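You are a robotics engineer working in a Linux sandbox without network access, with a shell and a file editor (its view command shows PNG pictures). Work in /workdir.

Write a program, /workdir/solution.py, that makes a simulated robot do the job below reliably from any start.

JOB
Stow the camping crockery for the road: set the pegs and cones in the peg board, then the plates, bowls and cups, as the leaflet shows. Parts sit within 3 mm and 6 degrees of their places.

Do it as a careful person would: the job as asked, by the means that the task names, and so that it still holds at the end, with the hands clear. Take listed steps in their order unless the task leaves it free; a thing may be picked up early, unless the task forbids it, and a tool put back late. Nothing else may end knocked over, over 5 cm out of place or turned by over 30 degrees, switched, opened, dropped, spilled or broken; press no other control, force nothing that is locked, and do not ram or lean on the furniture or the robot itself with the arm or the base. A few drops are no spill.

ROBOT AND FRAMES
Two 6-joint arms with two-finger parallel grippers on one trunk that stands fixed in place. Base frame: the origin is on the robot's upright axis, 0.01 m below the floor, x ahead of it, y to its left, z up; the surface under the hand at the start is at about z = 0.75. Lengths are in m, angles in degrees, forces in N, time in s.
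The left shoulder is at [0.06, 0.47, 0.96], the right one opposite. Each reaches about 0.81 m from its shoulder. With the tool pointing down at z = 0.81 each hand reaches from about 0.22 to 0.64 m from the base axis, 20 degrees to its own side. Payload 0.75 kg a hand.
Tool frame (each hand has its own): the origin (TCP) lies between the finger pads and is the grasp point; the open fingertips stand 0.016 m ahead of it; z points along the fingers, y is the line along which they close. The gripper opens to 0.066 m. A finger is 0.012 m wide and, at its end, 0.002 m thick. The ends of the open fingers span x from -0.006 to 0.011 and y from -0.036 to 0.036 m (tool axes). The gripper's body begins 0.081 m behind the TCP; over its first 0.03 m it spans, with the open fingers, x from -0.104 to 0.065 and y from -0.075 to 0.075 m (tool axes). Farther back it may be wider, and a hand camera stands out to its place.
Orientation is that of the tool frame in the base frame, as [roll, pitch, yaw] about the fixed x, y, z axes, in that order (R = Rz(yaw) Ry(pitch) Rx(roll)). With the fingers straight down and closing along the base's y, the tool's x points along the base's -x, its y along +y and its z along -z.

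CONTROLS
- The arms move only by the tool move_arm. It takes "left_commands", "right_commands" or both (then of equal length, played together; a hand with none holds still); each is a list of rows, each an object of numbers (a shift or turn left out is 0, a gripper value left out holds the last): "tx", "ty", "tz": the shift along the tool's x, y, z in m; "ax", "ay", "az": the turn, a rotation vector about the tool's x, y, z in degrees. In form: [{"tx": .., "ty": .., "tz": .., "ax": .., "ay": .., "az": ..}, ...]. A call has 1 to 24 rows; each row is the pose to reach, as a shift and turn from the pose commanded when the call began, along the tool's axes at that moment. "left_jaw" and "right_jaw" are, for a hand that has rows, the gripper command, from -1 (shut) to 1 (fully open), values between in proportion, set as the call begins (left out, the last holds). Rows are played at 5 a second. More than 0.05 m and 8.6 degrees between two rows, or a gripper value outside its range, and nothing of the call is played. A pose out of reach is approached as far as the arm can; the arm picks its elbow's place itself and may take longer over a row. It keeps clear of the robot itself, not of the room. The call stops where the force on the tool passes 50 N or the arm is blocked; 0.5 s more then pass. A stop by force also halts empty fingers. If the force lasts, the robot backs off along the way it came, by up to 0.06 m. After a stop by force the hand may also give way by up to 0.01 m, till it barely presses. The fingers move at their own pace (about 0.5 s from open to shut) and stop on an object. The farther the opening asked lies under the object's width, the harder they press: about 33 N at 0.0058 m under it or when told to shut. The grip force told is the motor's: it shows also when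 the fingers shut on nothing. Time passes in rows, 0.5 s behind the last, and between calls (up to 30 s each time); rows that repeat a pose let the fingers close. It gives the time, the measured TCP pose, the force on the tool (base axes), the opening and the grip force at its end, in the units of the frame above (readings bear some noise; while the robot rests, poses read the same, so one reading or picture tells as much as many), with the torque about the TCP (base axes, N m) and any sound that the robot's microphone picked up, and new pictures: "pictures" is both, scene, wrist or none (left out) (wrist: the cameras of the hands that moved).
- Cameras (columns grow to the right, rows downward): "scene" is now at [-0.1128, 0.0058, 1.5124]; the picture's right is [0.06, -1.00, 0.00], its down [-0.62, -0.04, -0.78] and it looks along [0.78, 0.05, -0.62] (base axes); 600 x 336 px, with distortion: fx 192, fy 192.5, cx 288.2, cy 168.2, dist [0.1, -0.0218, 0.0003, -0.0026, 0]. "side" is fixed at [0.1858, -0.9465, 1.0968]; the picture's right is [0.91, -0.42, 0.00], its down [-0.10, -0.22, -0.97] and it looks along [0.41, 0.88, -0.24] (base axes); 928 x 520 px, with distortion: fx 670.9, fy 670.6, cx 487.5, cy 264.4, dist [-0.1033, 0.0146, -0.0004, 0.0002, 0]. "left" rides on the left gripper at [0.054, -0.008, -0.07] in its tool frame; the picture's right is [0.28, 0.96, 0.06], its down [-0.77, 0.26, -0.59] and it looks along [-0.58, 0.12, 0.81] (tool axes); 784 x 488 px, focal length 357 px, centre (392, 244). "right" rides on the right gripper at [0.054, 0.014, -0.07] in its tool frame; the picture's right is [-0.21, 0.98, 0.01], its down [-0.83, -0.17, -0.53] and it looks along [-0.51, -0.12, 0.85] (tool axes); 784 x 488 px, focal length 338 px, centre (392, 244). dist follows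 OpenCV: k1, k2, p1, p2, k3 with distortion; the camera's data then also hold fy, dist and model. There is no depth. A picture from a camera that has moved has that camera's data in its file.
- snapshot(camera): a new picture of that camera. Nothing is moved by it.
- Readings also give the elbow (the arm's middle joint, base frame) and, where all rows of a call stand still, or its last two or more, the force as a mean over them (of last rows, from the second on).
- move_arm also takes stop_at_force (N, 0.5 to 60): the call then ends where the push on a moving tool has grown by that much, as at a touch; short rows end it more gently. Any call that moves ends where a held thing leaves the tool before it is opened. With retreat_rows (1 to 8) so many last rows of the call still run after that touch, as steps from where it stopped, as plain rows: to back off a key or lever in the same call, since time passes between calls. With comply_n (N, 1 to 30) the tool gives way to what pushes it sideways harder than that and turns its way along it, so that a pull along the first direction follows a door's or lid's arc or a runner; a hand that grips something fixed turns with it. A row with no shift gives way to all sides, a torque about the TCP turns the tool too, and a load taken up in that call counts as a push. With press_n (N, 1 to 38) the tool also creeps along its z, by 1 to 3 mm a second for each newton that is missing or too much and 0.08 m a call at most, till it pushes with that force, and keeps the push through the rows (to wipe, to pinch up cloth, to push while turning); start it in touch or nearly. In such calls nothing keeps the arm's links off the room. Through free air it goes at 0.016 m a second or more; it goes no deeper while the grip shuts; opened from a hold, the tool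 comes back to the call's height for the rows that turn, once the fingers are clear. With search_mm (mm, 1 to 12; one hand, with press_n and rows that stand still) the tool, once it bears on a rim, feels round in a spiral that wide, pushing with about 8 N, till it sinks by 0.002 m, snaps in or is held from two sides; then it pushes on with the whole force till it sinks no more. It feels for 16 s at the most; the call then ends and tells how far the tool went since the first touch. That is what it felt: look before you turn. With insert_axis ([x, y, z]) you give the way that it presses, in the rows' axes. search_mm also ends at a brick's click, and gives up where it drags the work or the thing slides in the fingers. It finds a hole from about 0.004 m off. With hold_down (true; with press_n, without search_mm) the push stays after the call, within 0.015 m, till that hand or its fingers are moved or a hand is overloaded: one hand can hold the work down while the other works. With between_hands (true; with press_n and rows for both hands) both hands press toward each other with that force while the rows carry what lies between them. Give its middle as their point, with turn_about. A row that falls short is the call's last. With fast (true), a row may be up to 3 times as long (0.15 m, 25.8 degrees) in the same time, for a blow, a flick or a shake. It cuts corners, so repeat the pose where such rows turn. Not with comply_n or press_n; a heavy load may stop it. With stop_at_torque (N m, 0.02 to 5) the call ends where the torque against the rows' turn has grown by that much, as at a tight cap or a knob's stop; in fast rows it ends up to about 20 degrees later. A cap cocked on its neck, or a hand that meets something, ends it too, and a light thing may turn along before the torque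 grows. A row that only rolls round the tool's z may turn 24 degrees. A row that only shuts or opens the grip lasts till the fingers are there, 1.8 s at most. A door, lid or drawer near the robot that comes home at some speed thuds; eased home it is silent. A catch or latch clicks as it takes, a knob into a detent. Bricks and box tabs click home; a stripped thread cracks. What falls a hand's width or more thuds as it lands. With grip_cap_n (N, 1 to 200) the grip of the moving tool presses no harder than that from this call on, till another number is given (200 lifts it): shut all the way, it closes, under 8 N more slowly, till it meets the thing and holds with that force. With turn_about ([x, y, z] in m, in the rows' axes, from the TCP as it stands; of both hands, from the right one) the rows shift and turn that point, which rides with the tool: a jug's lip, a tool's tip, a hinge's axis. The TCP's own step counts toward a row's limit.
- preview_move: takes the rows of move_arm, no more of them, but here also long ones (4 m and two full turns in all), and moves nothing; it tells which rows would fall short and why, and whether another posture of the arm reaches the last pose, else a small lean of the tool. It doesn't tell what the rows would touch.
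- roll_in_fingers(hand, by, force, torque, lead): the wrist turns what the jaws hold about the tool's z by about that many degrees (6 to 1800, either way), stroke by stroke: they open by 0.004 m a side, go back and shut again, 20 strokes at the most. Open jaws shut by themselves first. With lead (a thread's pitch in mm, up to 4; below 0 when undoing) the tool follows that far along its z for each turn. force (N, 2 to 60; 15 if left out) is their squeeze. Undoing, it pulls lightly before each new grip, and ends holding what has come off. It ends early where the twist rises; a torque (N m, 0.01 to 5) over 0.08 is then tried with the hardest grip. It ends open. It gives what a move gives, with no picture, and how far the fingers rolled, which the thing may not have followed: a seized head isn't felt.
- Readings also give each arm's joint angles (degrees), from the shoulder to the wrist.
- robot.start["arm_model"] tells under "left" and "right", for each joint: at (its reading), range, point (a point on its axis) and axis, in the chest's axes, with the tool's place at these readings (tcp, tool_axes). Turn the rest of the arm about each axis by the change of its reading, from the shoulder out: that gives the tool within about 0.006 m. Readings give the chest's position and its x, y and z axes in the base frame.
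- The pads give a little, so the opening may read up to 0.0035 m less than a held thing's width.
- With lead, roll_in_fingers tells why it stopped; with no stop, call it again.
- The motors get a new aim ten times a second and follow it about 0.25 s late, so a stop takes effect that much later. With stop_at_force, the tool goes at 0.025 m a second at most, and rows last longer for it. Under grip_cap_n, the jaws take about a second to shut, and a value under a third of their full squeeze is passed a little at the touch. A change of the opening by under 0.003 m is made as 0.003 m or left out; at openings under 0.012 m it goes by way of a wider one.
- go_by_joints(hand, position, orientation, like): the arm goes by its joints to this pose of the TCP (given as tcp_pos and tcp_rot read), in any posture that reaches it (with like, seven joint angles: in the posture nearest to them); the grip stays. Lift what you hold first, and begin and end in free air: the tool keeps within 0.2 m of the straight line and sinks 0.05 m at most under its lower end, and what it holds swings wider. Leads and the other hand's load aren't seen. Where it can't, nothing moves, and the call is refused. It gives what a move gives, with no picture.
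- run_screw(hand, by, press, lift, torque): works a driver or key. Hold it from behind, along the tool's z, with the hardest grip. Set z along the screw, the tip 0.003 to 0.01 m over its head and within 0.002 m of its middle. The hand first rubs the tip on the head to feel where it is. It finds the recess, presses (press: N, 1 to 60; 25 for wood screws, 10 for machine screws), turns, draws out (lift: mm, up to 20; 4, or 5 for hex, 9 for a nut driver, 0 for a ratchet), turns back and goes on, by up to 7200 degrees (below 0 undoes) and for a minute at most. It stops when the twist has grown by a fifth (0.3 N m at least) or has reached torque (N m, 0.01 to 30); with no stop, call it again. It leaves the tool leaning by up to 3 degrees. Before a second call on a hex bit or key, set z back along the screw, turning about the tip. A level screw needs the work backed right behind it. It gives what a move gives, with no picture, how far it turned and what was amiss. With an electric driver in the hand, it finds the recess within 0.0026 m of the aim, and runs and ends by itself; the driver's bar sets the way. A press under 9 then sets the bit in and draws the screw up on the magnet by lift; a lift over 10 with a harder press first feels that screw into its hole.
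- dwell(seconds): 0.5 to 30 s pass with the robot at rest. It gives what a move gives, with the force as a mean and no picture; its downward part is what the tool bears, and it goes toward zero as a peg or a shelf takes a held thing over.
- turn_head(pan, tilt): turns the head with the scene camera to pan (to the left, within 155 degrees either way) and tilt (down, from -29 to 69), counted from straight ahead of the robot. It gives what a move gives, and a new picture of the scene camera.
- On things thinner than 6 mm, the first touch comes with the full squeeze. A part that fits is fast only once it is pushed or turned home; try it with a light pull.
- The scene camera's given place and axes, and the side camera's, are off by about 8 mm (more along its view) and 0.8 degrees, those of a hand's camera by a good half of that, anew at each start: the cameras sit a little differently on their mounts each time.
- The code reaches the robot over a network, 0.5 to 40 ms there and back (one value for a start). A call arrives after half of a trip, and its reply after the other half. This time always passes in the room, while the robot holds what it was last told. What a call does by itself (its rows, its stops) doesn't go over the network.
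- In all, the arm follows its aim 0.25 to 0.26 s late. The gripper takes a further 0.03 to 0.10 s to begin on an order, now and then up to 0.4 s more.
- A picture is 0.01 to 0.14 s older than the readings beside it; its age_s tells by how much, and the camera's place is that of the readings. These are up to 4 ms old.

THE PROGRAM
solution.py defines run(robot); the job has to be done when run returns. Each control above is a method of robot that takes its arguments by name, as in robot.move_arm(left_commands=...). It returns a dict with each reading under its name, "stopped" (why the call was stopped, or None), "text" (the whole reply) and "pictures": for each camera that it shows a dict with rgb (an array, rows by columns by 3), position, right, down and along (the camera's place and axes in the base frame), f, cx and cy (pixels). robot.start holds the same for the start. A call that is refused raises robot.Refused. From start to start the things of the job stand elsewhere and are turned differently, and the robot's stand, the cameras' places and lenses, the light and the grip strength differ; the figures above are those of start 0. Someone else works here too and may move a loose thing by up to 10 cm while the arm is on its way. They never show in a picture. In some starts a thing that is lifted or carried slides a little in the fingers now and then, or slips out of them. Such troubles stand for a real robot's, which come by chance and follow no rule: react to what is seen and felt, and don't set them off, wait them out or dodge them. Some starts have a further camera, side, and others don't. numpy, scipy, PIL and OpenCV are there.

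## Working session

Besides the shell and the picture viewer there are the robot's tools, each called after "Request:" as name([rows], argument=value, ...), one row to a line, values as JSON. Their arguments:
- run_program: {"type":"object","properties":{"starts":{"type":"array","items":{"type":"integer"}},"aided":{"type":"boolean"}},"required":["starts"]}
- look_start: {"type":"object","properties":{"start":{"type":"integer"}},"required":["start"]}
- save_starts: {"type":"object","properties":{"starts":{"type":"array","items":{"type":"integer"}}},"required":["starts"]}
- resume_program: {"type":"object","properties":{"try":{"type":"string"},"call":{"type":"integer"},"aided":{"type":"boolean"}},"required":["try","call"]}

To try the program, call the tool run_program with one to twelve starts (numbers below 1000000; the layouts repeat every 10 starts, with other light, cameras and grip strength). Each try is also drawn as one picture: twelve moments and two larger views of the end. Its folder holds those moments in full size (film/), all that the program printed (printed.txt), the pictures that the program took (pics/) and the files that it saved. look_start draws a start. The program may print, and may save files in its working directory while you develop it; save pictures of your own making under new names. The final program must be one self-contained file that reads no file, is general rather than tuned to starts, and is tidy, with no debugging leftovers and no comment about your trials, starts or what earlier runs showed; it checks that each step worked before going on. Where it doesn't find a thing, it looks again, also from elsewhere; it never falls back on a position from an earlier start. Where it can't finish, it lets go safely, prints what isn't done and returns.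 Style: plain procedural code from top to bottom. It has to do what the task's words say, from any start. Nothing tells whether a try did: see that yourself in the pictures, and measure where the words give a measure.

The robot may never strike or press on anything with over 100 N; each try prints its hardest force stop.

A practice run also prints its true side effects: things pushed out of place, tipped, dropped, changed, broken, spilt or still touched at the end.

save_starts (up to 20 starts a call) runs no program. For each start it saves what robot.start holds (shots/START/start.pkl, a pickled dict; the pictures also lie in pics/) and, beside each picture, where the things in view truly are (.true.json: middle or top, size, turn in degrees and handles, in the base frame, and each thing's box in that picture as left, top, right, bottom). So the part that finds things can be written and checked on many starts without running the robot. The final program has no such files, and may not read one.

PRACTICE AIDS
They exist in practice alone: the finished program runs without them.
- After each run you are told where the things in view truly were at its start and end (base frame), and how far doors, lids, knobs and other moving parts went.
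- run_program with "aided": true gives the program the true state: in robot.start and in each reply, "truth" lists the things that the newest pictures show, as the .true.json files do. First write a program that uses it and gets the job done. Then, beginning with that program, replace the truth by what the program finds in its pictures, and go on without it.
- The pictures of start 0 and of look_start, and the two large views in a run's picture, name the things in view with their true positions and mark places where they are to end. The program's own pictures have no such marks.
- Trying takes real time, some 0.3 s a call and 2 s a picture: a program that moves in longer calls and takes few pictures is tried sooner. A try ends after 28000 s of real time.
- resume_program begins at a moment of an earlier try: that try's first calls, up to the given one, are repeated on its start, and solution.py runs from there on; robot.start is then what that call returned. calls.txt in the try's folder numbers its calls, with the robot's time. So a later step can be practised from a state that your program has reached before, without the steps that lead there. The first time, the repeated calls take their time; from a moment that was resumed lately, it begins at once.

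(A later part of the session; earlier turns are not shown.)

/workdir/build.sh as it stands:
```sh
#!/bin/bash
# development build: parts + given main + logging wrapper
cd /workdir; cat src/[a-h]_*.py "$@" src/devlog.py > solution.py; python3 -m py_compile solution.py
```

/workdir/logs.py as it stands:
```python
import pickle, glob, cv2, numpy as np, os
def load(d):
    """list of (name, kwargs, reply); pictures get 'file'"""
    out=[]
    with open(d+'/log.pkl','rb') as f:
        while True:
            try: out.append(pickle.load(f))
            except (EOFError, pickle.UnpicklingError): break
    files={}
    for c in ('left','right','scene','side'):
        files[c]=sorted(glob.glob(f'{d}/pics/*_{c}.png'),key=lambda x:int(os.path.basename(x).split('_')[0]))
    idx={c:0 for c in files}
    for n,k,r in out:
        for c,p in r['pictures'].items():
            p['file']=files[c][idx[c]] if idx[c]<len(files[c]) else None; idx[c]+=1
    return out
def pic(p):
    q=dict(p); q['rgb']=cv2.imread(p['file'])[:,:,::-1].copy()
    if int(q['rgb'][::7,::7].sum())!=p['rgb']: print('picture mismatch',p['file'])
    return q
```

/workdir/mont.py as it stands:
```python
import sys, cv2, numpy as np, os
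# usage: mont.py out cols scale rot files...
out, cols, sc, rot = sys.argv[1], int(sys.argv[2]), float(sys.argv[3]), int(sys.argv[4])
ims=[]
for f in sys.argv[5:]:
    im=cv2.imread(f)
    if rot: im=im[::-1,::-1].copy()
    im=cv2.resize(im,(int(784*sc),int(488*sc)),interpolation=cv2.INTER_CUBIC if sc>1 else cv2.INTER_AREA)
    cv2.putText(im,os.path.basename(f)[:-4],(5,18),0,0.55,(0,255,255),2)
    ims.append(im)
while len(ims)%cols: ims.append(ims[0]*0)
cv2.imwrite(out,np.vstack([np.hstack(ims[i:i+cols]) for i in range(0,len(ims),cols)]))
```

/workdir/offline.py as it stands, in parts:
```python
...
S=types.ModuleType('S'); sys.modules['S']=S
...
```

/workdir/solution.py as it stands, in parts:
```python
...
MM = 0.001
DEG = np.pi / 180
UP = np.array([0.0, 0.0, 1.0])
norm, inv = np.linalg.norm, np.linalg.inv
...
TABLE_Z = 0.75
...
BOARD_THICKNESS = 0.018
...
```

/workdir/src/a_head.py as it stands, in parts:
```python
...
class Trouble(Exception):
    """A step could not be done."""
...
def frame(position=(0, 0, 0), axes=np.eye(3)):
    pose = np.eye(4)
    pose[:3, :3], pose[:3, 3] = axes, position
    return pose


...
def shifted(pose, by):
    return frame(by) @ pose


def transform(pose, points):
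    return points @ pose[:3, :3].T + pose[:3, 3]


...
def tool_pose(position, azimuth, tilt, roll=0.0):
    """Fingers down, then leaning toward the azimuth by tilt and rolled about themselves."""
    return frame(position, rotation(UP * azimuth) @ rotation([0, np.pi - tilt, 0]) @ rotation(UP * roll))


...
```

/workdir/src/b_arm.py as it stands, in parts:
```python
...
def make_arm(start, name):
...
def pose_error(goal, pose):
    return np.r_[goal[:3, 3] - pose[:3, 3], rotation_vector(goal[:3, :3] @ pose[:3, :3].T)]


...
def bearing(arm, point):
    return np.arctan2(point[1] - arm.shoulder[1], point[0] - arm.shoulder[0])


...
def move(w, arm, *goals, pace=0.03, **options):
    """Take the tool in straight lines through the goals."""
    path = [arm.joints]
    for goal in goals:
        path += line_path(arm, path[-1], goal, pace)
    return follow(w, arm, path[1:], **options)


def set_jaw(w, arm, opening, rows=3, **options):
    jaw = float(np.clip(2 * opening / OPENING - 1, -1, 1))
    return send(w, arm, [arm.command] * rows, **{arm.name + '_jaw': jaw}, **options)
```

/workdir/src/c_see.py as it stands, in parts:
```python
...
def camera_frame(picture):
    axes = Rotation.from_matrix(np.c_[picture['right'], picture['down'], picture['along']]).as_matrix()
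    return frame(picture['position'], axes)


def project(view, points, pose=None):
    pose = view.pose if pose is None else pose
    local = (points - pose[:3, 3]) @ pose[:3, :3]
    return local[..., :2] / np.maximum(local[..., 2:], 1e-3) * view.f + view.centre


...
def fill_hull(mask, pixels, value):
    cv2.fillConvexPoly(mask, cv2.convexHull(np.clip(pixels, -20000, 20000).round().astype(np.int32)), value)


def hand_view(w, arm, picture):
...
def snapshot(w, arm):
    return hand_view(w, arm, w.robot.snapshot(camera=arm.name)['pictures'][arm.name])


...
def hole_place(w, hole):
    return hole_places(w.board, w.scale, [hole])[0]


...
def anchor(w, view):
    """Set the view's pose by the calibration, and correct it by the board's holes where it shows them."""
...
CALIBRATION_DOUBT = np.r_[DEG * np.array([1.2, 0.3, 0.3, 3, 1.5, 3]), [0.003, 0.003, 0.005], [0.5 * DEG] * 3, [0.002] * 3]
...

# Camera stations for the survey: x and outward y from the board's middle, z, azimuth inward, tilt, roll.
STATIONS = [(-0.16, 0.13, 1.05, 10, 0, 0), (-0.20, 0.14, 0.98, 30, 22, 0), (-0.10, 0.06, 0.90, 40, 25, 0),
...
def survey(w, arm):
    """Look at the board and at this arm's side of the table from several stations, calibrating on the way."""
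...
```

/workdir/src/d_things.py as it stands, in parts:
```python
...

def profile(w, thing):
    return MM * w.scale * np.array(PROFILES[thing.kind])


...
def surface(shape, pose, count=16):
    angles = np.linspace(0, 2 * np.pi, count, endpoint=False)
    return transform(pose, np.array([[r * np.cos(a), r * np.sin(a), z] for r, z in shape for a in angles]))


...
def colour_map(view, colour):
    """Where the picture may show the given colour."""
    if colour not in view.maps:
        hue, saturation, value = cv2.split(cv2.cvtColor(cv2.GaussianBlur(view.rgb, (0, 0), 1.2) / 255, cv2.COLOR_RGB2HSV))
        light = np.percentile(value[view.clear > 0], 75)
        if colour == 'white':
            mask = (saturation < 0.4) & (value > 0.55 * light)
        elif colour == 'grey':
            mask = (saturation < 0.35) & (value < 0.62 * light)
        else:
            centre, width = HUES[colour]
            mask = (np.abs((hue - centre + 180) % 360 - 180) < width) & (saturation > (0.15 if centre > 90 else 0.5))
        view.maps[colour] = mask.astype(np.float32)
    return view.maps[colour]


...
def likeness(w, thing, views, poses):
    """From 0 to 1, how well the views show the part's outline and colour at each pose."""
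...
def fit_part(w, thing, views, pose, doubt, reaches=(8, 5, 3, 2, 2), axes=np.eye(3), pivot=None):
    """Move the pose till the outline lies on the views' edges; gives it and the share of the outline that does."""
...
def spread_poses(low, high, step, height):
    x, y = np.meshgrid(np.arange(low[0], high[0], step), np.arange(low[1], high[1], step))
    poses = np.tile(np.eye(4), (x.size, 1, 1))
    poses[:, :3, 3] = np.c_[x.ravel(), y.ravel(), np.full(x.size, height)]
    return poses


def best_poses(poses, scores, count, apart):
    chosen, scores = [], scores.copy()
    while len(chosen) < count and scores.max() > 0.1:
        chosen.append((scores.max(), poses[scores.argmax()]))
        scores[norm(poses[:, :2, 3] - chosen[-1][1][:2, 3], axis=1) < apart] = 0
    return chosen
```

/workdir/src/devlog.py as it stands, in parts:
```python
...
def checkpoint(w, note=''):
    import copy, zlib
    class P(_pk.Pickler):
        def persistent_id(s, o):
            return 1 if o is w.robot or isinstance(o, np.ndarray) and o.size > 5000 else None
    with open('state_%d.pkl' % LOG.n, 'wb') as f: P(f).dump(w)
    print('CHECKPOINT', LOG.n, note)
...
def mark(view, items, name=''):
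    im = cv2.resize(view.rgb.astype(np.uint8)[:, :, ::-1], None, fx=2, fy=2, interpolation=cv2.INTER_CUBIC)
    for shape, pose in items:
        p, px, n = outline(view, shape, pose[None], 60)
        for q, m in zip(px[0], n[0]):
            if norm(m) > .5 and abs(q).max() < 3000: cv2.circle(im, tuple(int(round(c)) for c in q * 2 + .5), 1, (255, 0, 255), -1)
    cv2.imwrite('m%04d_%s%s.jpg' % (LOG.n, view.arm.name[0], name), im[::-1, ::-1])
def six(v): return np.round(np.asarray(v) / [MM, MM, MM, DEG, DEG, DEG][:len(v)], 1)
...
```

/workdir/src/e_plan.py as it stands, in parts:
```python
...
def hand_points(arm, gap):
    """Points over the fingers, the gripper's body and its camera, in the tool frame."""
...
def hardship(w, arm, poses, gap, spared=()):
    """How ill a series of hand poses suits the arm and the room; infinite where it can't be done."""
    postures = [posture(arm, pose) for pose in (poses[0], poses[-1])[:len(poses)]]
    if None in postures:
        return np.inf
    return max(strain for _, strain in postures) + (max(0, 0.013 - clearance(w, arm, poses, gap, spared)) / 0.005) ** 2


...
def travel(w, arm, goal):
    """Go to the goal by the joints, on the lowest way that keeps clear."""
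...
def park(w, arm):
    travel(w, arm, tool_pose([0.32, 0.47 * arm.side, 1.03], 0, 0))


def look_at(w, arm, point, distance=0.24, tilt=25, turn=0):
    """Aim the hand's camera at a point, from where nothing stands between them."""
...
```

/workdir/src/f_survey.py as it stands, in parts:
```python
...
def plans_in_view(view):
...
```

```bash
cd /workdir && cat > an13.py <<'EOF'
from offline import *
# colours of the parts in the start pictures, found by the detector with wide gates
S.HUES.update(teal=(170,45),orange=(15,25),red=(0,25),yellow=(48,22),blue=(220,35))
for i in range(20):
    s=pickle.load(open(f'shots/{i}/start.pkl','rb'))
    w=S.Record(arms=[S.make_arm(s,n) for n in ('left','right')],things=[],scale=1.0)
    V={a.name:S.hand_view(w,a,s['pictures'][a.name]) for a in w.arms}
    o=[]
    for kind,colour,arm,lift in [('peg','white','left',.018),('plate','teal','left',0),('cone','grey','right',.018),('bowl','orange','right',0),('cup','red','right',0),('cup','yellow','right',0),('cup','blue','right',0)]:
        th=S.Record(kind=kind,colour=colour,holder=None,pose=None); v=V[arm]
        poses=S.spread_poses([0.28,0.1] if arm=='left' else [0.28,-0.5],[0.65,0.45] if arm=='left' else [0.8,-0.18],.003,.745+lift)
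        sc=S.likeness(w,th,[v],poses); p=poses[sc.argmax()]
        hsv=cv2.cvtColor(cv2.GaussianBlur(v.rgb,(0,0),1.2)/255,cv2.COLOR_RGB2HSV)
        m=np.zeros(v.clear.shape,np.float32); S.fill_hull(m,S.project(v,S.surface(S.profile(w,th)*[.7,.9],p)),1)
        h=hsv[(m*v.clear)>0]; h[:,0]=(h[:,0]+60)%360-60
        o.append('%s %.2f '%(colour[:3],sc.max())+('%4d/%.2f/%.2f'%tuple(np.median(h,0)) if sc.max()>.22 else ' '*14))
    print('%2d'%i,*o,sep=' | ')
EOF
python3 an13.py
```

```text
 0 | whi 0.39  215/0.13/0.64 | tea 0.46  192/0.43/0.96 | gre 0.70    8/0.15/0.27 | ora 0.57   16/0.86/0.69 | red 0.27   15/0.82/0.61 | yel 0.25   39/0.74/0.47 | blu 0.58  225/0.47/0.30
 1 | whi 0.00                | tea 0.00                | gre 0.59   29/0.12/0.25 | ora 0.34   21/0.96/0.60 | red 0.48    5/0.77/0.35 | yel 0.30   38/0.88/0.52 | blu 0.40  215/0.43/0.24
 2 | whi 0.55   24/0.27/0.63 | tea 0.62  180/0.27/1.00 | gre 0.68   21/0.19/0.36 | ora 0.43   23/0.97/0.73 | red 0.20                | yel 0.50   37/0.92/0.65 | blu 0.56  223/0.40/0.28
 3 | whi 0.47   65/0.08/0.61 | tea 0.60  185/0.40/0.84 | gre 0.68   42/0.12/0.21 | ora 0.45   18/0.86/0.65 | red 0.33    8/0.80/0.48 | yel 0.50   42/0.89/0.55 | blu 0.41  218/0.45/0.47
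 4 | whi 0.45   26/0.24/0.48 | tea 0.58  185/0.36/0.78 | gre 0.61   45/0.19/0.34 | ora 0.35   20/0.91/0.67 | red 0.48    0/0.66/0.38 | yel 0.42   35/0.75/0.49 | blu 0.29  205/0.17/0.35
 5 | whi 0.00                | tea 0.05                | gre 0.49    4/0.08/0.24 | ora 0.33   21/0.77/0.56 | red 0.44    6/0.67/0.40 | yel 0.45   41/0.71/0.56 | blu 0.42  222/0.48/0.28
 6 | whi 0.38   35/0.31/0.59 | tea 0.47  164/0.34/0.69 | gre 0.64   17/0.21/0.26 | ora 0.52   12/0.78/0.67 | red 0.21                | yel 0.57   37/0.80/0.59 | blu 0.30  223/0.32/0.24
 7 | whi 0.54   32/0.26/0.51 | tea 0.51  182/0.34/0.83 | gre 0.70   25/0.04/0.34 | ora 0.56   26/0.96/0.53 | red 0.70   15/0.86/0.77 | yel 0.34   44/0.98/0.52 | blu 0.00               
 8 | whi 0.36   21/0.23/0.60 | tea 0.55  184/0.21/0.79 | gre 0.67  216/0.09/0.25 | ora 0.50   30/0.86/0.61 | red 0.07                | yel 0.58   40/0.78/0.60 | blu 0.51  216/0.52/0.56
 9 | whi 0.11                | tea 0.00                | gre 0.60   32/0.14/0.34 | ora 0.49   21/0.90/0.73 | red 0.50   13/0.81/0.65 | yel 0.52   45/0.86/0.82 | blu 0.40  220/0.32/0.63
10 | whi 0.00                | tea 0.00                | gre 0.58   15/0.07/0.22 | ora 0.40   27/0.99/0.59 | red 0.09                | yel 0.45   41/0.88/0.57 | blu 0.38  221/0.58/0.32
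11 | whi 0.38   23/0.26/0.49 | tea 0.43  166/0.24/0.53 | gre 0.67    1/0.12/0.29 | ora 0.36   23/0.88/0.68 | red 0.50    3/0.70/0.44 | yel 0.58   34/0.83/0.62 | blu 0.51  223/0.40/0.32
12 | whi 0.51   35/0.22/0.52 | tea 0.42  174/0.35/0.62 | gre 0.64   14/0.10/0.24 | ora 0.45   24/0.89/0.53 | red 0.49   11/0.71/0.29 | yel 0.44   41/0.78/0.49 | blu 0.61  223/0.38/0.38
13 | whi 0.41   23/0.12/0.85 | tea 0.55  184/0.34/0.76 | gre 0.00                | ora 0.00                | red 0.00                | yel 0.00                | blu 0.00               
14 | whi 0.44   40/0.22/0.55 | tea 0.56  159/0.32/0.72 | gre 0.05                | ora 0.03                | red 0.00                | yel 0.01                | blu 0.00               
15 | whi 0.37   41/0.20/0.53 | tea 0.29  171/0.31/0.73 | gre 0.67   20/0.11/0.27 | ora 0.36   19/0.86/0.70 | red 0.55   13/0.84/0.53 | yel 0.49   44/0.86/0.67 | blu 0.22  224/0.42/0.24
16 | whi 0.46   31/0.22/0.52 | tea 0.25   95/0.33/0.13 | gre 0.40   19/0.04/0.24 | ora 0.38   16/0.79/0.40 | red 0.35    8/0.65/0.32 | yel 0.47   39/0.70/0.46 | blu 0.24  224/0.36/0.37
17 | whi 0.53   27/0.11/0.57 | tea 0.26  190/0.37/0.58 | gre 0.65   39/0.09/0.29 | ora 0.57   17/0.92/0.62 | red 0.20                | yel 0.34   39/0.78/0.43 | blu 0.03               
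18 | whi 0.46   39/0.19/0.49 | tea 0.58  170/0.36/0.76 | gre 0.57   31/0.11/0.18 | ora 0.41   12/0.79/0.59 | red 0.41    5/0.78/0.36 | yel 0.29   40/0.81/0.28 | blu 0.29  219/0.47/0.43
19 | whi 0.48    3/0.15/0.63 | tea 0.61  190/0.31/0.77 | gre 0.59   31/0.19/0.31 | ora 0.58   20/0.80/0.66 | red 0.29   22/0.61/0.71 | yel 0.19                | blu 0.39  210/0.43/0.54
```

```bash
cd /workdir && python3 - <<'EOF'
s=open('src/d_things.py').read()
import re
s=re.sub(r"HUES = .*","HUES = {'teal': (175, 40), 'orange': (21, 18), 'red': (5, 19), 'yellow': (43, 17), 'blue': (220, 30)}",s)
s=s.replace("(saturation < 0.4) & (value > 0.55 * light)","(saturation < 0.43) & (value > 0.5 * light)")
open('src/d_things.py','w').write(s)
s=open('src/c_see.py').read()
a=s.index("# Camera stations for the survey")
tail=s[a:]; s=s[:a].rstrip()+'\n'
open('src/c_see.py','w').write(s)
s=open('src/f_survey.py').read()
s+='\n\n'+tail+'''

def find_parts(w, arm, views):
    """Give the parts that have no place yet the places at which the views show such parts standing."""
    for kind, colour, count in KIT:
        missing = [thing for thing in w.things if thing.colour == colour and thing.pose is None]
        if not missing:
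            continue
        height = w.board[2, 3] - BOARD_THICKNESS * w.scale * (kind not in PINNED)
        near, far = sorted([w.board[1, 3], 0.54 * arm.side])
        poses = spread_poses([0.2, near], [0.68 if kind in PINNED else 0.86, far], 2.7 * MM, height)
        for score, pose in best_poses(poses, likeness(w, missing[0], views, poses), count + 3, 0.025):
            pose, share = fit_part(w, missing[0], views, pose, STANDING * 4 * MM, (4, 3, 2))
            if score > 0.2: print('  cand', colour, six(pose[:3, 3]), '%.2f %.2f' % (score, share))  #DEV
            taken = any(norm(thing.pose[:2, 3] - pose[:2, 3]) < 0.02 for thing in w.things if thing.pose is not None)
            if score > 0.2 and share > 0.72 and not taken:
                missing.pop().pose = pose
            if not missing:
                break


def first_look(w):
    """Calibrate, find every part and read the leaflet."""
    plans = []
    for arm in w.arms:
        park(w, arm)
    for arm in w.arms:
        views = survey(w, arm)
        park(w, arm)
        find_parts(w, arm, [anchor(w, view) for view in views])
        plans += [plan for view in views for sureness, plan in plans_in_view(view) if sureness > 0.7]
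    if not plans:
        raise Trouble('the leaflet could not be read')
    return max(plans, key=plans.count)


def make_world(robot):
    w = Record(robot=robot, arms=[make_arm(robot.start, name) for name in ('left', 'right')], scale=1.0,
               board=frame([0.51, -0.01, TABLE_Z + BOARD_THICKNESS]))
    w.calibration = np.r_[w.board[:3, 3], 0, 1, np.zeros(2 * len(CALIBRATION_DOUBT))]
    w.things = [Record(kind=kind, colour=colour, pose=None, holder=None) for kind, colour, count in KIT for _ in range(count)]
    return w
'''
open('src/f_survey.py','w').write(s)
s=open('src/d_things.py').read()
s=s.replace("\n\ndef profile(","""KIT = [('plate', 'teal', 2), ('bowl', 'orange', 2), ('cup', 'red', 1), ('cup', 'yellow', 1), ('cup', 'blue', 1),
       ('cone', 'grey', 3), ('peg', 'white', 8)]
STANDING = np.array([1, 1, 0.1, 0, 0, 0])


def profile(""",1)
open('src/d_things.py','w').write(s)
EOF
cat > src/t2.py <<'EOF'


def run(robot):
    w = make_world(robot)
    w.plan = first_look(w)
    print(w.plan, [t.colour for t in w.things if t.pose is None])
    print('board', w.calibration[:5] * [1000, 1000, 1000, 1 / DEG, 100], 'cost', w.fit.cost, len(w.fit.fun))
    checkpoint(w)
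    arm, other = w.arms
    target = hole_place(w, (2, 3))
    H = 0.048
    best = (np.inf,)
    for peg in [t for t in w.things if t.kind == 'peg']:
        for tilt in range(10, 60, 8):
            end = tool_pose(target + UP * H, bearing(arm, target), tilt * DEG)
            c2 = hardship(w, arm, [end], 0.012)
            if c2 > 10: continue
            for swing in (-30, -15, 0, 15, 30):
                g = tool_pose(peg.pose[:3, 3] + UP * H, bearing(arm, peg.pose[:3, 3]) + swing * DEG, tilt * DEG) @ frame([-0.0035, 0, -0.003])
                c = c2 + hardship(w, arm, [shifted(g, UP * z) for z in (0.045, 0.03, 0.015, 0)], 0.03, [peg]) + (tilt / 60) ** 2
                if c < best[0]: best = (c, peg, tilt, swing, g)
    print('best', best[0], best[2:4], best[1].pose[:3, 3])
    _, peg, tilt, swing, g = best
    look_at(w, other, target + UP * 0.03)
    set_jaw(w, arm, 0.03)
    travel(w, arm, shifted(g, UP * 0.045))
    v = anchor(w, snapshot(w, arm)); print('fix', v.fix)
    pose, share = fit_part(w, peg, [v], peg.pose, STANDING * 3 * MM); print('refit', six(pose_error(pose, peg.pose)), share)
    mark(v, [(profile(w, peg), pose)])
    g = shifted(g, pose[:3, 3] - peg.pose[:3, 3]); peg.pose = pose
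    move(w, arm, g, pace=0.012); print('at', six(pose_error(arm.pose, g)))
    move(w, arm, g); print('at', six(pose_error(arm.pose, g)))
    v = anchor(w, snapshot(w, arm)); print('fix', v.fix)
    pose, share = fit_part(w, peg, [v], peg.pose, STANDING * 3 * MM); print('refit', six(pose_error(pose, peg.pose)), share)
    mark(v, [(profile(w, peg), pose)])
    set_jaw(w, arm, 0, 4); print('closed', arm.gap, arm.squeeze, six(pose_error(arm.pose, g)), arm.force)
    arm.held, peg.holder, arm.grip = peg, arm, inv(arm.pose) @ peg.pose
    print('grip', six(arm.grip[:3, 3]), arm.grip[:3, 2])
    FREE = np.array([3 * MM] * 3 + [3 * DEG] * 3)
    def refit(views):
        pose, share = fit_part(w, peg, views, peg.pose, FREE, pivot=arm.pose[:3, 3]); print('held', six(pose_error(pose, peg.pose)), share, 'tool', six((inv(arm.pose) @ pose)[:3, 3]), (inv(arm.pose) @ pose)[:3, 2])
        for v in views: mark(v, [(profile(w, peg), pose)])
        return pose
    refit([snapshot(w, arm)])
    for z in (4, 8, 12, 16, 22, 30):
        move(w, arm, shifted(g, UP * z * MM), pace=0.004, free=False); print('lift', z, six(pose_error(arm.pose, g)), arm.force, arm.gap)
    refit([snapshot(w, arm)])
    end = tool_pose(target + UP * (H + 0.025), bearing(arm, target), tilt * DEG) @ frame([-0.0035, 0, -0.003])
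    travel(w, arm, end)
    vs = [anchor(w, snapshot(w, a)) for a in w.arms]; print('fix', [v.fix for v in vs])
    refit(vs[:1]); refit(vs[1:])
    arm.grip = inv(arm.pose) @ refit(vs)
    w.target = target
    checkpoint(w)
EOF
./build.sh src/t2.py
```

```text
(no output)
```

Request:
run_program(starts=[1,2,7,9])

```text
start 1: the program crashed; ended at 119 s after 55 calls; force stops 1, the hardest at 50 N; side effects: crock peg0 is still touched; picture: runs/009_start1/film.png
truly, at the start (base frame, m): 
truly, at the end (base frame, m): 
Traceback (most recent call last):
  File "solution.py", line 1044, in run
    try: _run(LOG)
         ~~~~^^^^^
  File "solution.py", line 990, in run
    travel(w, arm, end)
    ~~~~~~^^^^^^^^^^^^^
  File "solution.py", line 813, in travel
    raise Trouble('the arm was stopped on its way')
<run_path>.Trouble: the arm was stopped on its way

start 2: the program ran to its end; ended at 119 s after 56 calls; force stops 0; side effects: crock peg0 is still touched; picture: runs/009_start2/film.png
truly, at the start (base frame, m): 
truly, at the end (base frame, m): 
held [ 3.1 -2.5 -1.3  0.  -0.5  0. ] 0.9776119402985075 tool [42.4  0.5 36.2] [-0.77 -0.01 -0.64]
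CHECKPOINT 56 
real time 95 cpu 17

start 7: the program crashed; ended at 120 s after 55 calls; force stops 1, the hardest at 50 N; side effects: crock peg0 is still touched; picture: runs/009_start7/film.png
truly, at the start (base frame, m): 
truly, at the end (base frame, m): 
Traceback (most recent call last):
  File "solution.py", line 1044, in run
    try: _run(LOG)
         ~~~~^^^^^
  File "solution.py", line 990, in run
    travel(w, arm, end)
    ~~~~~~^^^^^^^^^^^^^
  File "solution.py", line 813, in travel
    raise Trouble('the arm was stopped on its way')
<run_path>.Trouble: the arm was stopped on its way

start 9: the program crashed; ended at 80 s after 36 calls; force stops 0; side effects: none; picture: runs/009_start9/film.png
truly, at the start (base frame, m): 
truly, at the end (base frame, m): 
Traceback (most recent call last):
  File "solution.py", line 1044, in run
    try: _run(LOG)
         ~~~~^^^^^
  File "solution.py", line 963, in run
    print('best', best[0], best[2:4], best[1].pose[:3, 3])
                                      ~~~~^^^
IndexError: tuple index out of range
```

```bash
cd /workdir && for i in 1 2 7; do echo == $i; grep -v -e '^sight' -e cand runs/009_start$i/out.txt | head -32; done; head -40 runs/009_start9/out.txt; python3 mont.py v/a.png 2 1.2 0 runs/009_start2/m0*.jpg; ls runs/009_start2
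```

```text
== 1
no match left 16
no match left 3
{'teal': (1, 2), 'orange': (4, 2), 'blue': (5, 0), 'red': (3, 0), 'yellow': (1, 0)} []
board [502.47 -54.52 764.85  -6.71 105.45] cost 152.78465751534515 188
CHECKPOINT 36 
best 1.0803465076950163 (58, 0) [0.43 0.24 0.77]
fix (4, array([ 0.51,  1.15,  0.5 , -0.15,  0.03,  0.06]))
refit [ 0.5  0.2 -0.  -0.   0.  -0. ] 0.6271186440677966
at [ 0.9 -1.6  0.9  0.1 -0.3 -0.5]
at [-0.5 -0.3 -0.1 -0.2 -0.3 -0.2]
fix (0, array([-0.,  0., -0., -0.,  0., -0.]))
refit [-2.4  0.7  0.2 -0.  -0.  -0. ] 0.28695652173913044
closed 0.0118 21.0 [-0.7 -0.1 -0.5 -0.3  0.  -0. ] [-0.3  0.7  1.3]
grip [43.5  0.7 28.5] [-0.85 -0.   -0.53]
held [ 0.4  0.6 -0.5 -0.1 -0.1  0. ] 0.40298507462686567 tool [43.9  1.4 28.8] [-0.85 -0.   -0.53]
lift 4 [-0.2 -0.2  3.3 -0.1  0.1 -0.1] [-0.6  0.4 -8.7] 0.0118
lift 8 [-0.2  0.4  7.4  0.2 -0.2 -0.2] [ 5.3 -2.2 -9.3] 0.0118
lift 12 [ 0.2  0.9 10.7  0.1 -0.   0.1] [ 4.6 -2.5 -9.1] 0.0118
lift 16 [-0.1  1.2 14.3  0.3  0.3  0.1] [ 3.5 -0.8 -9.3] 0.0118
lift 22 [ 0.3  1.1 21.7  0.1  0.2  0.3] [ 4.6 -2.  -9. ] 0.0118
lift 30 [-0.6  0.1 28.6  0.2 -0.  -0.3] [ 5.4 -4.9 -8.6] 0.0118
held [-0.8  0.9  0.4 -0.5 -0.1  0. ] 0.5373134328358209 tool [43.8  1.  27.3] [-0.85  0.   -0.53]
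STOP 55 stopped in row 13 (left hand): the force on the tool passed its limit at 50 N (the readings are from after the stop) (hand on the other arm); the commanded pose is now the measured one
Traceback (most recent call last):
  File "solution.py", line 1044, in run
    try: _run(LOG)
         ~~~~^^^^^
  File "solution.py", line 990, in run
    travel(w, arm, end)
    ~~~~~~^^^^^^^^^^^^^
  File "solution.py", line 813, in travel
    raise Trouble('the arm was stopped on its way')
== 2
no match right 19
no match right 1
{'teal': (1, 2), 'orange': (4, 2), 'blue': (5, 0), 'red': (1, 0), 'yellow': (3, 0)} []
board [514.96 -42.25 757.22  -4.13 103.71] cost 207.86664948049034 188
CHECKPOINT 36 
best 1.762674273018371 (50, 0) [0.35 0.24 0.76]
fix (11, array([ 0.3 ,  0.2 ,  0.05,  0.01, -0.01, -0.01]))
refit [-1.2  2.3 -0.2 -0.  -0.  -0. ] 0.7714285714285715
at [ 1.6 -2.6  3.8 -0.5 -0.3 -0.1]
at [ 1.8 -2.   2.1 -0.5 -0.2  0.1]
fix (0, array([-0.,  0., -0.,  0.,  0., -0.]))
refit [ 1.6 -1.4 -0.2  0.   0.  -0. ] 0.8586956521739131
closed 0.0115 32.8 [ 2.3 -1.9  1.9 -0.5 -0.4  0.2] [ 3.3 -0.9  4.1]
grip [44.   0.2 32.3] [-0.77 -0.   -0.63]
held [ 2.2 -1.5 -0.5 -0.1 -0.8  0. ] 0.835820895522388 tool [42.7  0.4 34.6] [-0.77 -0.01 -0.64]
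lift 4 [ 0.8 -1.9  3.2  0.  -0.4 -0.1] [ 3.4 -3.4 -8.9] 0.0115
lift 8 [ 0.8 -2.   7.6  0.  -0.2 -0.1] [ 3.6 -3.7 -8.7] 0.0115
lift 12 [ 1.2 -2.1 11.9 -0.  -0.3 -0.2] [ 3.4 -4.4 -9.9] 0.0115
lift 16 [ 1.3 -1.6 15.4 -0.1 -0.3  0. ] [  5.1  -3.1 -10.1] 0.0115
lift 22 [ 0.7 -1.6 22.  -0.1 -0.2  0. ] [ 6.  -2.9 -8.2] 0.0115
lift 30 [ 0.5 -1.7 30.  -0.1 -0.3 -0.1] [ 3.6 -3.7 -8.4] 0.0115
held [ 2.1 -1.6 -0.  -0.6 -1.1 -0. ] 0.8208955223880597 tool [42.4  0.3 34.3] [-0.76 -0.01 -0.65]
fix [(0, array([ 0., -0.,  0., -0.,  0., -0.])), (9, array([ 0.28,  0.05,  0.91, -0.08,  0.11,  0.04]))]
held [ 1.8 -1.5 -1.5  0.1 -0.3  0. ] 0.9846153846153847 tool [43.7  0.3 35. ] [-0.77 -0.01 -0.64]
held [ 4.6 -1.5 -2.6  1.9 -3.1  0. ] 0.9552238805970149 tool [43.2  2.2 37.3] [-0.76 -0.06 -0.65]
held [ 3.1 -2.5 -1.3  0.  -0.5  0. ] 0.9776119402985075 tool [42.4  0.5 36.2] [-0.77 -0.01 -0.64]
CHECKPOINT 56 
== 7
no match left 6
{'teal': (1, 2), 'orange': (4, 2), 'blue': (3, 0), 'red': (1, 0), 'yellow': (5, 0)} []
board [518.16 -25.68 756.16  -4.7  101.87] cost 167.50075433124167 194
CHECKPOINT 36 
best 0.9486624964251235 (50, 0) [0.4  0.24 0.76]
fix (12, array([ 0.53,  0.31,  0.32,  0.08, -0.06,  0.01]))
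refit [-1.   0.3 -0.  -0.  -0.  -0. ] 0.48717948717948717
at [ 0.8 -0.8  1.1 -0.1  0.1 -0. ]
at [ 1.6 -1.1  1.4 -0.3 -0.2  0.1]
fix (3, array([ 0.48,  0.16,  0.28, -0.06,  0.03,  0.01]))
refit [ 0.8  0.4 -0.1 -0.   0.   0. ] 0.5052631578947369
closed 0.0113 33.1 [ 1.8 -1.   1.6 -0.2 -0.4 -0.1] [ 0.3 -0.6  3.7]
grip [43.1 -0.2 33. ] [-0.77  0.   -0.64]
held [-5.7  2.5 -0.7  0.6  1.6  0. ] 0.42857142857142855 tool [47.5 -1.4 28.7] [-0.79  0.01 -0.61]
lift 4 [ 1.2 -0.7  3.3 -0.2 -0.1  0.1] [ 5.2 -2.9 -9.3] 0.0113
lift 8 [ 0.  -0.4  7.7  0.2 -0.   0.1] [ 5.2 -2.1 -9.9] 0.0113
lift 12 [-0.6 -0.5 11.   0.4  0.  -0.2] [ 3.5 -3.3 -9.4] 0.0113
lift 16 [-0.4 -0.8 15.   0.3 -0.  -0.2] [ 4.  -4.5 -8.9] 0.0113
lift 22 [-0.3 -0.8 21.   0.3  0.  -0.1] [ 3.7 -3.4 -8.5] 0.0113
lift 30 [-1.1 -0.7 28.3  0.2  0.  -0.2] [ 4.8 -5.5 -8.4] 0.0113
held [-5.8  2.8 -0.3  0.9  2.   0. ] 0.7719298245614035 tool [47.4 -1.2 28.2] [-0.79  0.01 -0.61]
STOP 55 stopped in row 13 (left hand): the force on the tool passed its limit at 50 N (the readings are from after the stop) (hand on the other arm); the commanded pose is now the measured one
Traceback (most recent call last):
  File "solution.py", line 1044, in run
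    try: _run(LOG)
         ~~~~^^^^^
  File "solution.py", line 990, in run
    travel(w, arm, end)
    ~~~~~~^^^^^^^^^^^^^
  File "solution.py", line 813, in travel
    raise Trouble('the arm was stopped on its way')
<run_path>.Trouble: the arm was stopped on its way
sight left 14 12 misfit 0.08 off [ 47.14 -29.77 -54.79  -0.77   2.    -3.04]
no match left 19
sight left 20 20 misfit 0.08 off [-4.03  4.79  4.49 -1.18  1.57  2.12]
sight left 21 19 misfit 0.06 off [0.34 0.68 0.23 0.03 0.06 0.02]
sight left 24 24 misfit 0.11 off [-0.25 -0.72  0.13 -0.07 -0.02  0.  ]
no match left 11
sight left 12 11 misfit 0.14 off [ 1.83 -0.78  0.72 -0.22 -0.11 -0.08]
sight left 11 11 misfit 0.10 off [ 0.34  0.07  0.72  0.09 -0.05  0.04]
  cand teal [395.2 307.7 744.3] 0.76 0.93
  cand teal [722.8 208.1 744.3] 0.67 0.90
  cand white [435.9 140.7 761.7] 0.49 0.96
  cand white [440.4 183.4 761.8] 0.47 0.97
  cand white [526.1 174.4 761.7] 0.45 0.93
  cand white [568.7 169.8 761.8] 0.45 0.96
  cand white [483.3 178.9 761.7] 0.43 0.97
  cand white [564.4 126.9 761.7] 0.42 0.91
  cand white [521.6 131.5 761.7] 0.42 0.92
  cand white [478.8 136.2 761.7] 0.37 0.96
sight right 16 15 misfit 0.11 off [ 6.44  5.31 -8.43  0.25 -1.07  1.58]
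sight right 20 17 misfit 0.10 off [-0.74 -0.39 -0.4   0.26 -0.12 -0.1 ]
sight right 23 21 misfit 0.09 off [ 0.03  0.25 -0.04  0.   -0.02  0.07]
sight right 23 19 misfit 0.12 off [ 0.06  0.3   0.25 -0.01 -0.07 -0.1 ]
sight right 24 21 misfit 0.10 off [ 0.12 -0.59 -0.81 -0.01 -0.01 -0.  ]
sight right 9 7 misfit 0.14 off [ 0.45  1.14 -0.31  0.03 -0.06 -0.03]
sight right 14 14 misfit 0.10 off [-1.38 -1.15  0.44 -0.21  0.22  0.14]
sight right 18 17 misfit 0.12 off [ 0.6  -0.33 -0.39 -0.05 -0.01  0.  ]
  cand orange [ 655.7 -333.6  742.7] 0.71 0.98
  cand orange [ 774.7 -423.5  742.9] 0.66 0.97
  cand red [ 490.1 -375.8  742.5] 0.81 0.98
  cand yellow [ 605.6 -443.3  742.7] 0.74 1.00
  cand blue [ 356.7 -359.   742.8] 0.69 0.96
  cand grey [ 404.3 -277.6  760.2] 0.78 0.99
  cand grey [ 474.8 -290.6  760.2] 0.76 0.98
  cand grey [ 545.3 -303.6  760.3] 0.75 0.99
{'teal': (1, 2), 'orange': (4, 2), 'blue': (3, 0), 'red': (5, 0), 'yellow': (1, 0)} []
board [530.03 -77.93 760.27  -8.    95.63] cost 101.94699392732187 188
CHECKPOINT 36 
Traceback (most recent call last):
  File "solution.py", line 1044, in run
    try: _run(LOG)
calls.txt
film
film.png
log.pkl
m0040_l.jpg
m0043_l.jpg
m0045_l.jpg
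m0052_l.jpg
m0056_l.jpg
m0056_r.jpg
out.txt
pics
printed.txt
solution.py
state_36.pkl
state_56.pkl
```

View /workdir/v/a.png

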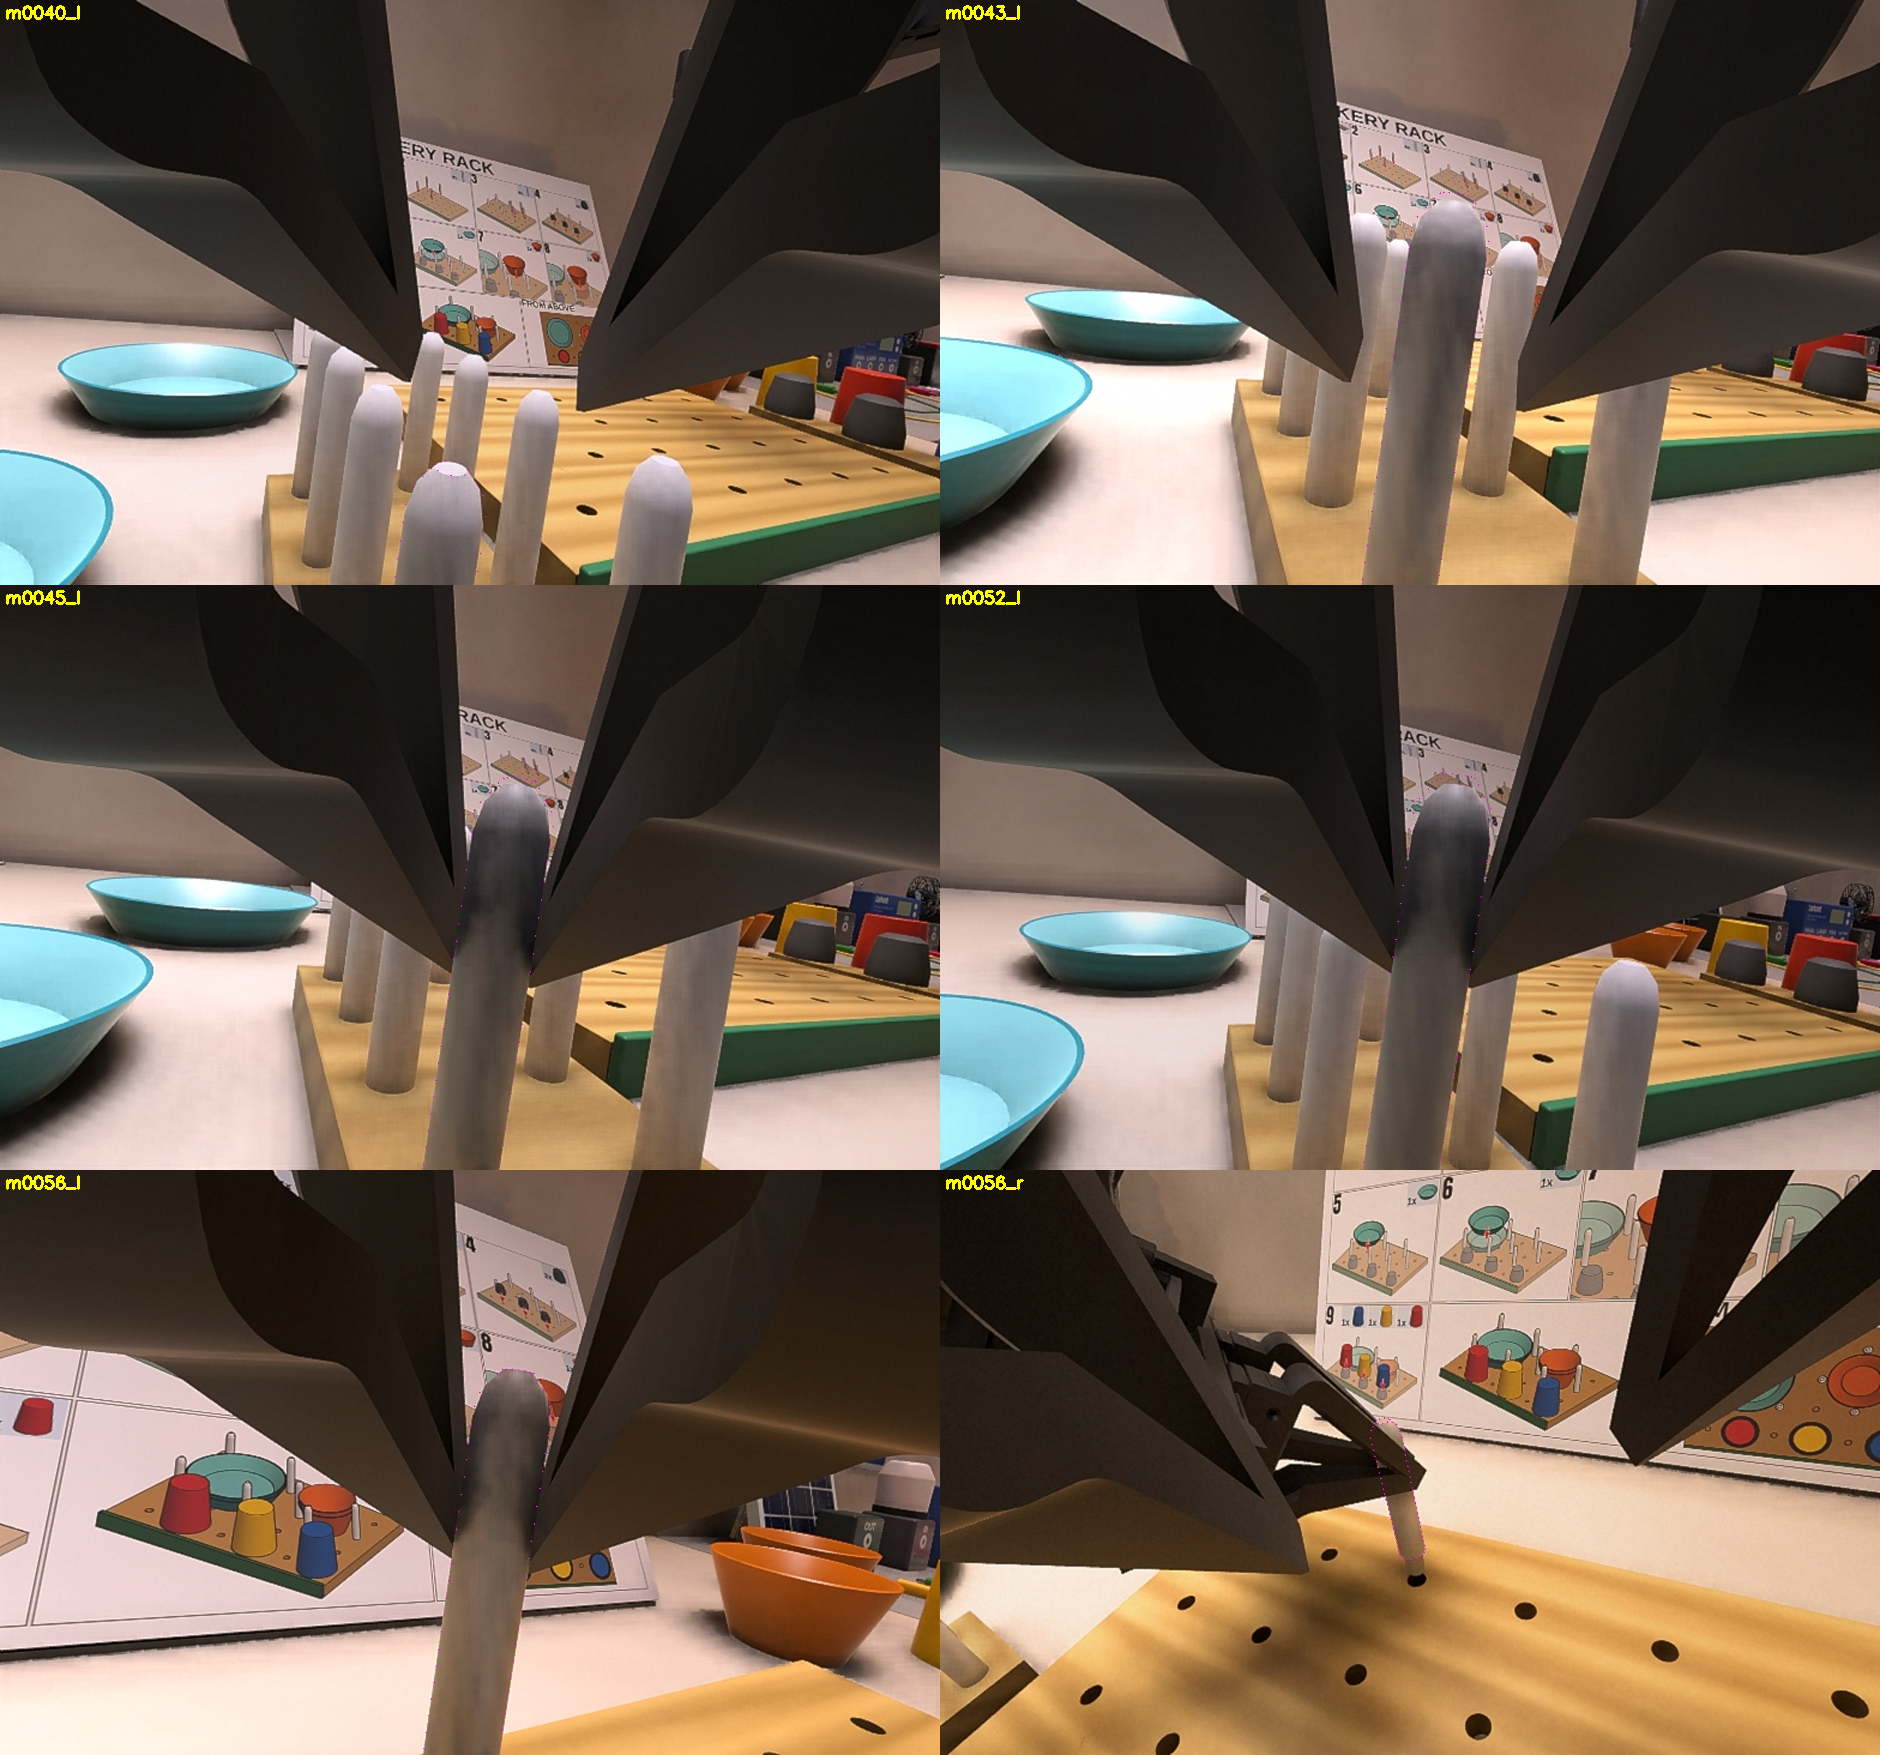

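```bash
cd /workdir && ls runs/009_start1/film; python3 - <<'EOF'
from offline import *
s=pickle.load(open('shots/0/start.pkl','rb'))
ims=[]
for i in range(20):
    s=pickle.load(open(f'shots/{i}/start.pkl','rb'))
    if 'side' not in s['pictures'] or len(ims)>=6: continue
    p=s['pictures']['side']; arm=S.make_arm(s,'right')
    C=np.linalg.inv(S.camera_frame(p)); K=np.array([[p['f'],0,p['cx']],[0,p.get('fy',p['f']),p['cy']],[0,0,1]])
    pr=lambda P: cv2.projectPoints(S.transform(C@arm.pose,P),np.zeros(3),np.zeros(3),K,np.array(p.get('dist',[0]*5),float))[0][:,0]
    px=pr(S.hand_points(arm,0.066)); c=pr(np.array([[0,0,-.1]]))[0]
    if not(100<c[0]<830 and 60<c[1]<450): continue
    M=np.array([[2.5,0,300-2.5*c[0]],[0,2.5,300-2.5*c[1]]])
    im=cv2.warpAffine((255*(p['rgb'][:,:,::-1]/255)**.5).astype(np.uint8),M,(600,600),flags=cv2.INTER_CUBIC)
    for q in px: cv2.circle(im,tuple((M@[*q,1]).astype(int).tolist()),1,(255,0,255),-1)
    ims.append(im); print(i,p['position'])
while len(ims)<6: ims.append(ims[0]*0)
cv2.imwrite('v/a.png',np.vstack([np.hstack(ims[:3]),np.hstack(ims[3:])]))
EOF
```

```text
00_0s.png
01_7s.png
02_19s.png
03_28s.png
04_50s.png
05_56s.png
06_73s.png
07_82s.png
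08_98s.png
09_104s.png
10_119s.png
11_119s.png
0 [ 0.19 -0.95  1.1 ]
2 [ 0.1  -0.95  1.14]
3 [0.12 1.   1.14]
5 [-0.1   1.04  1.19]
7 [0.15 0.99 1.17]
8 [ 0.11 -0.82  1.33]
```

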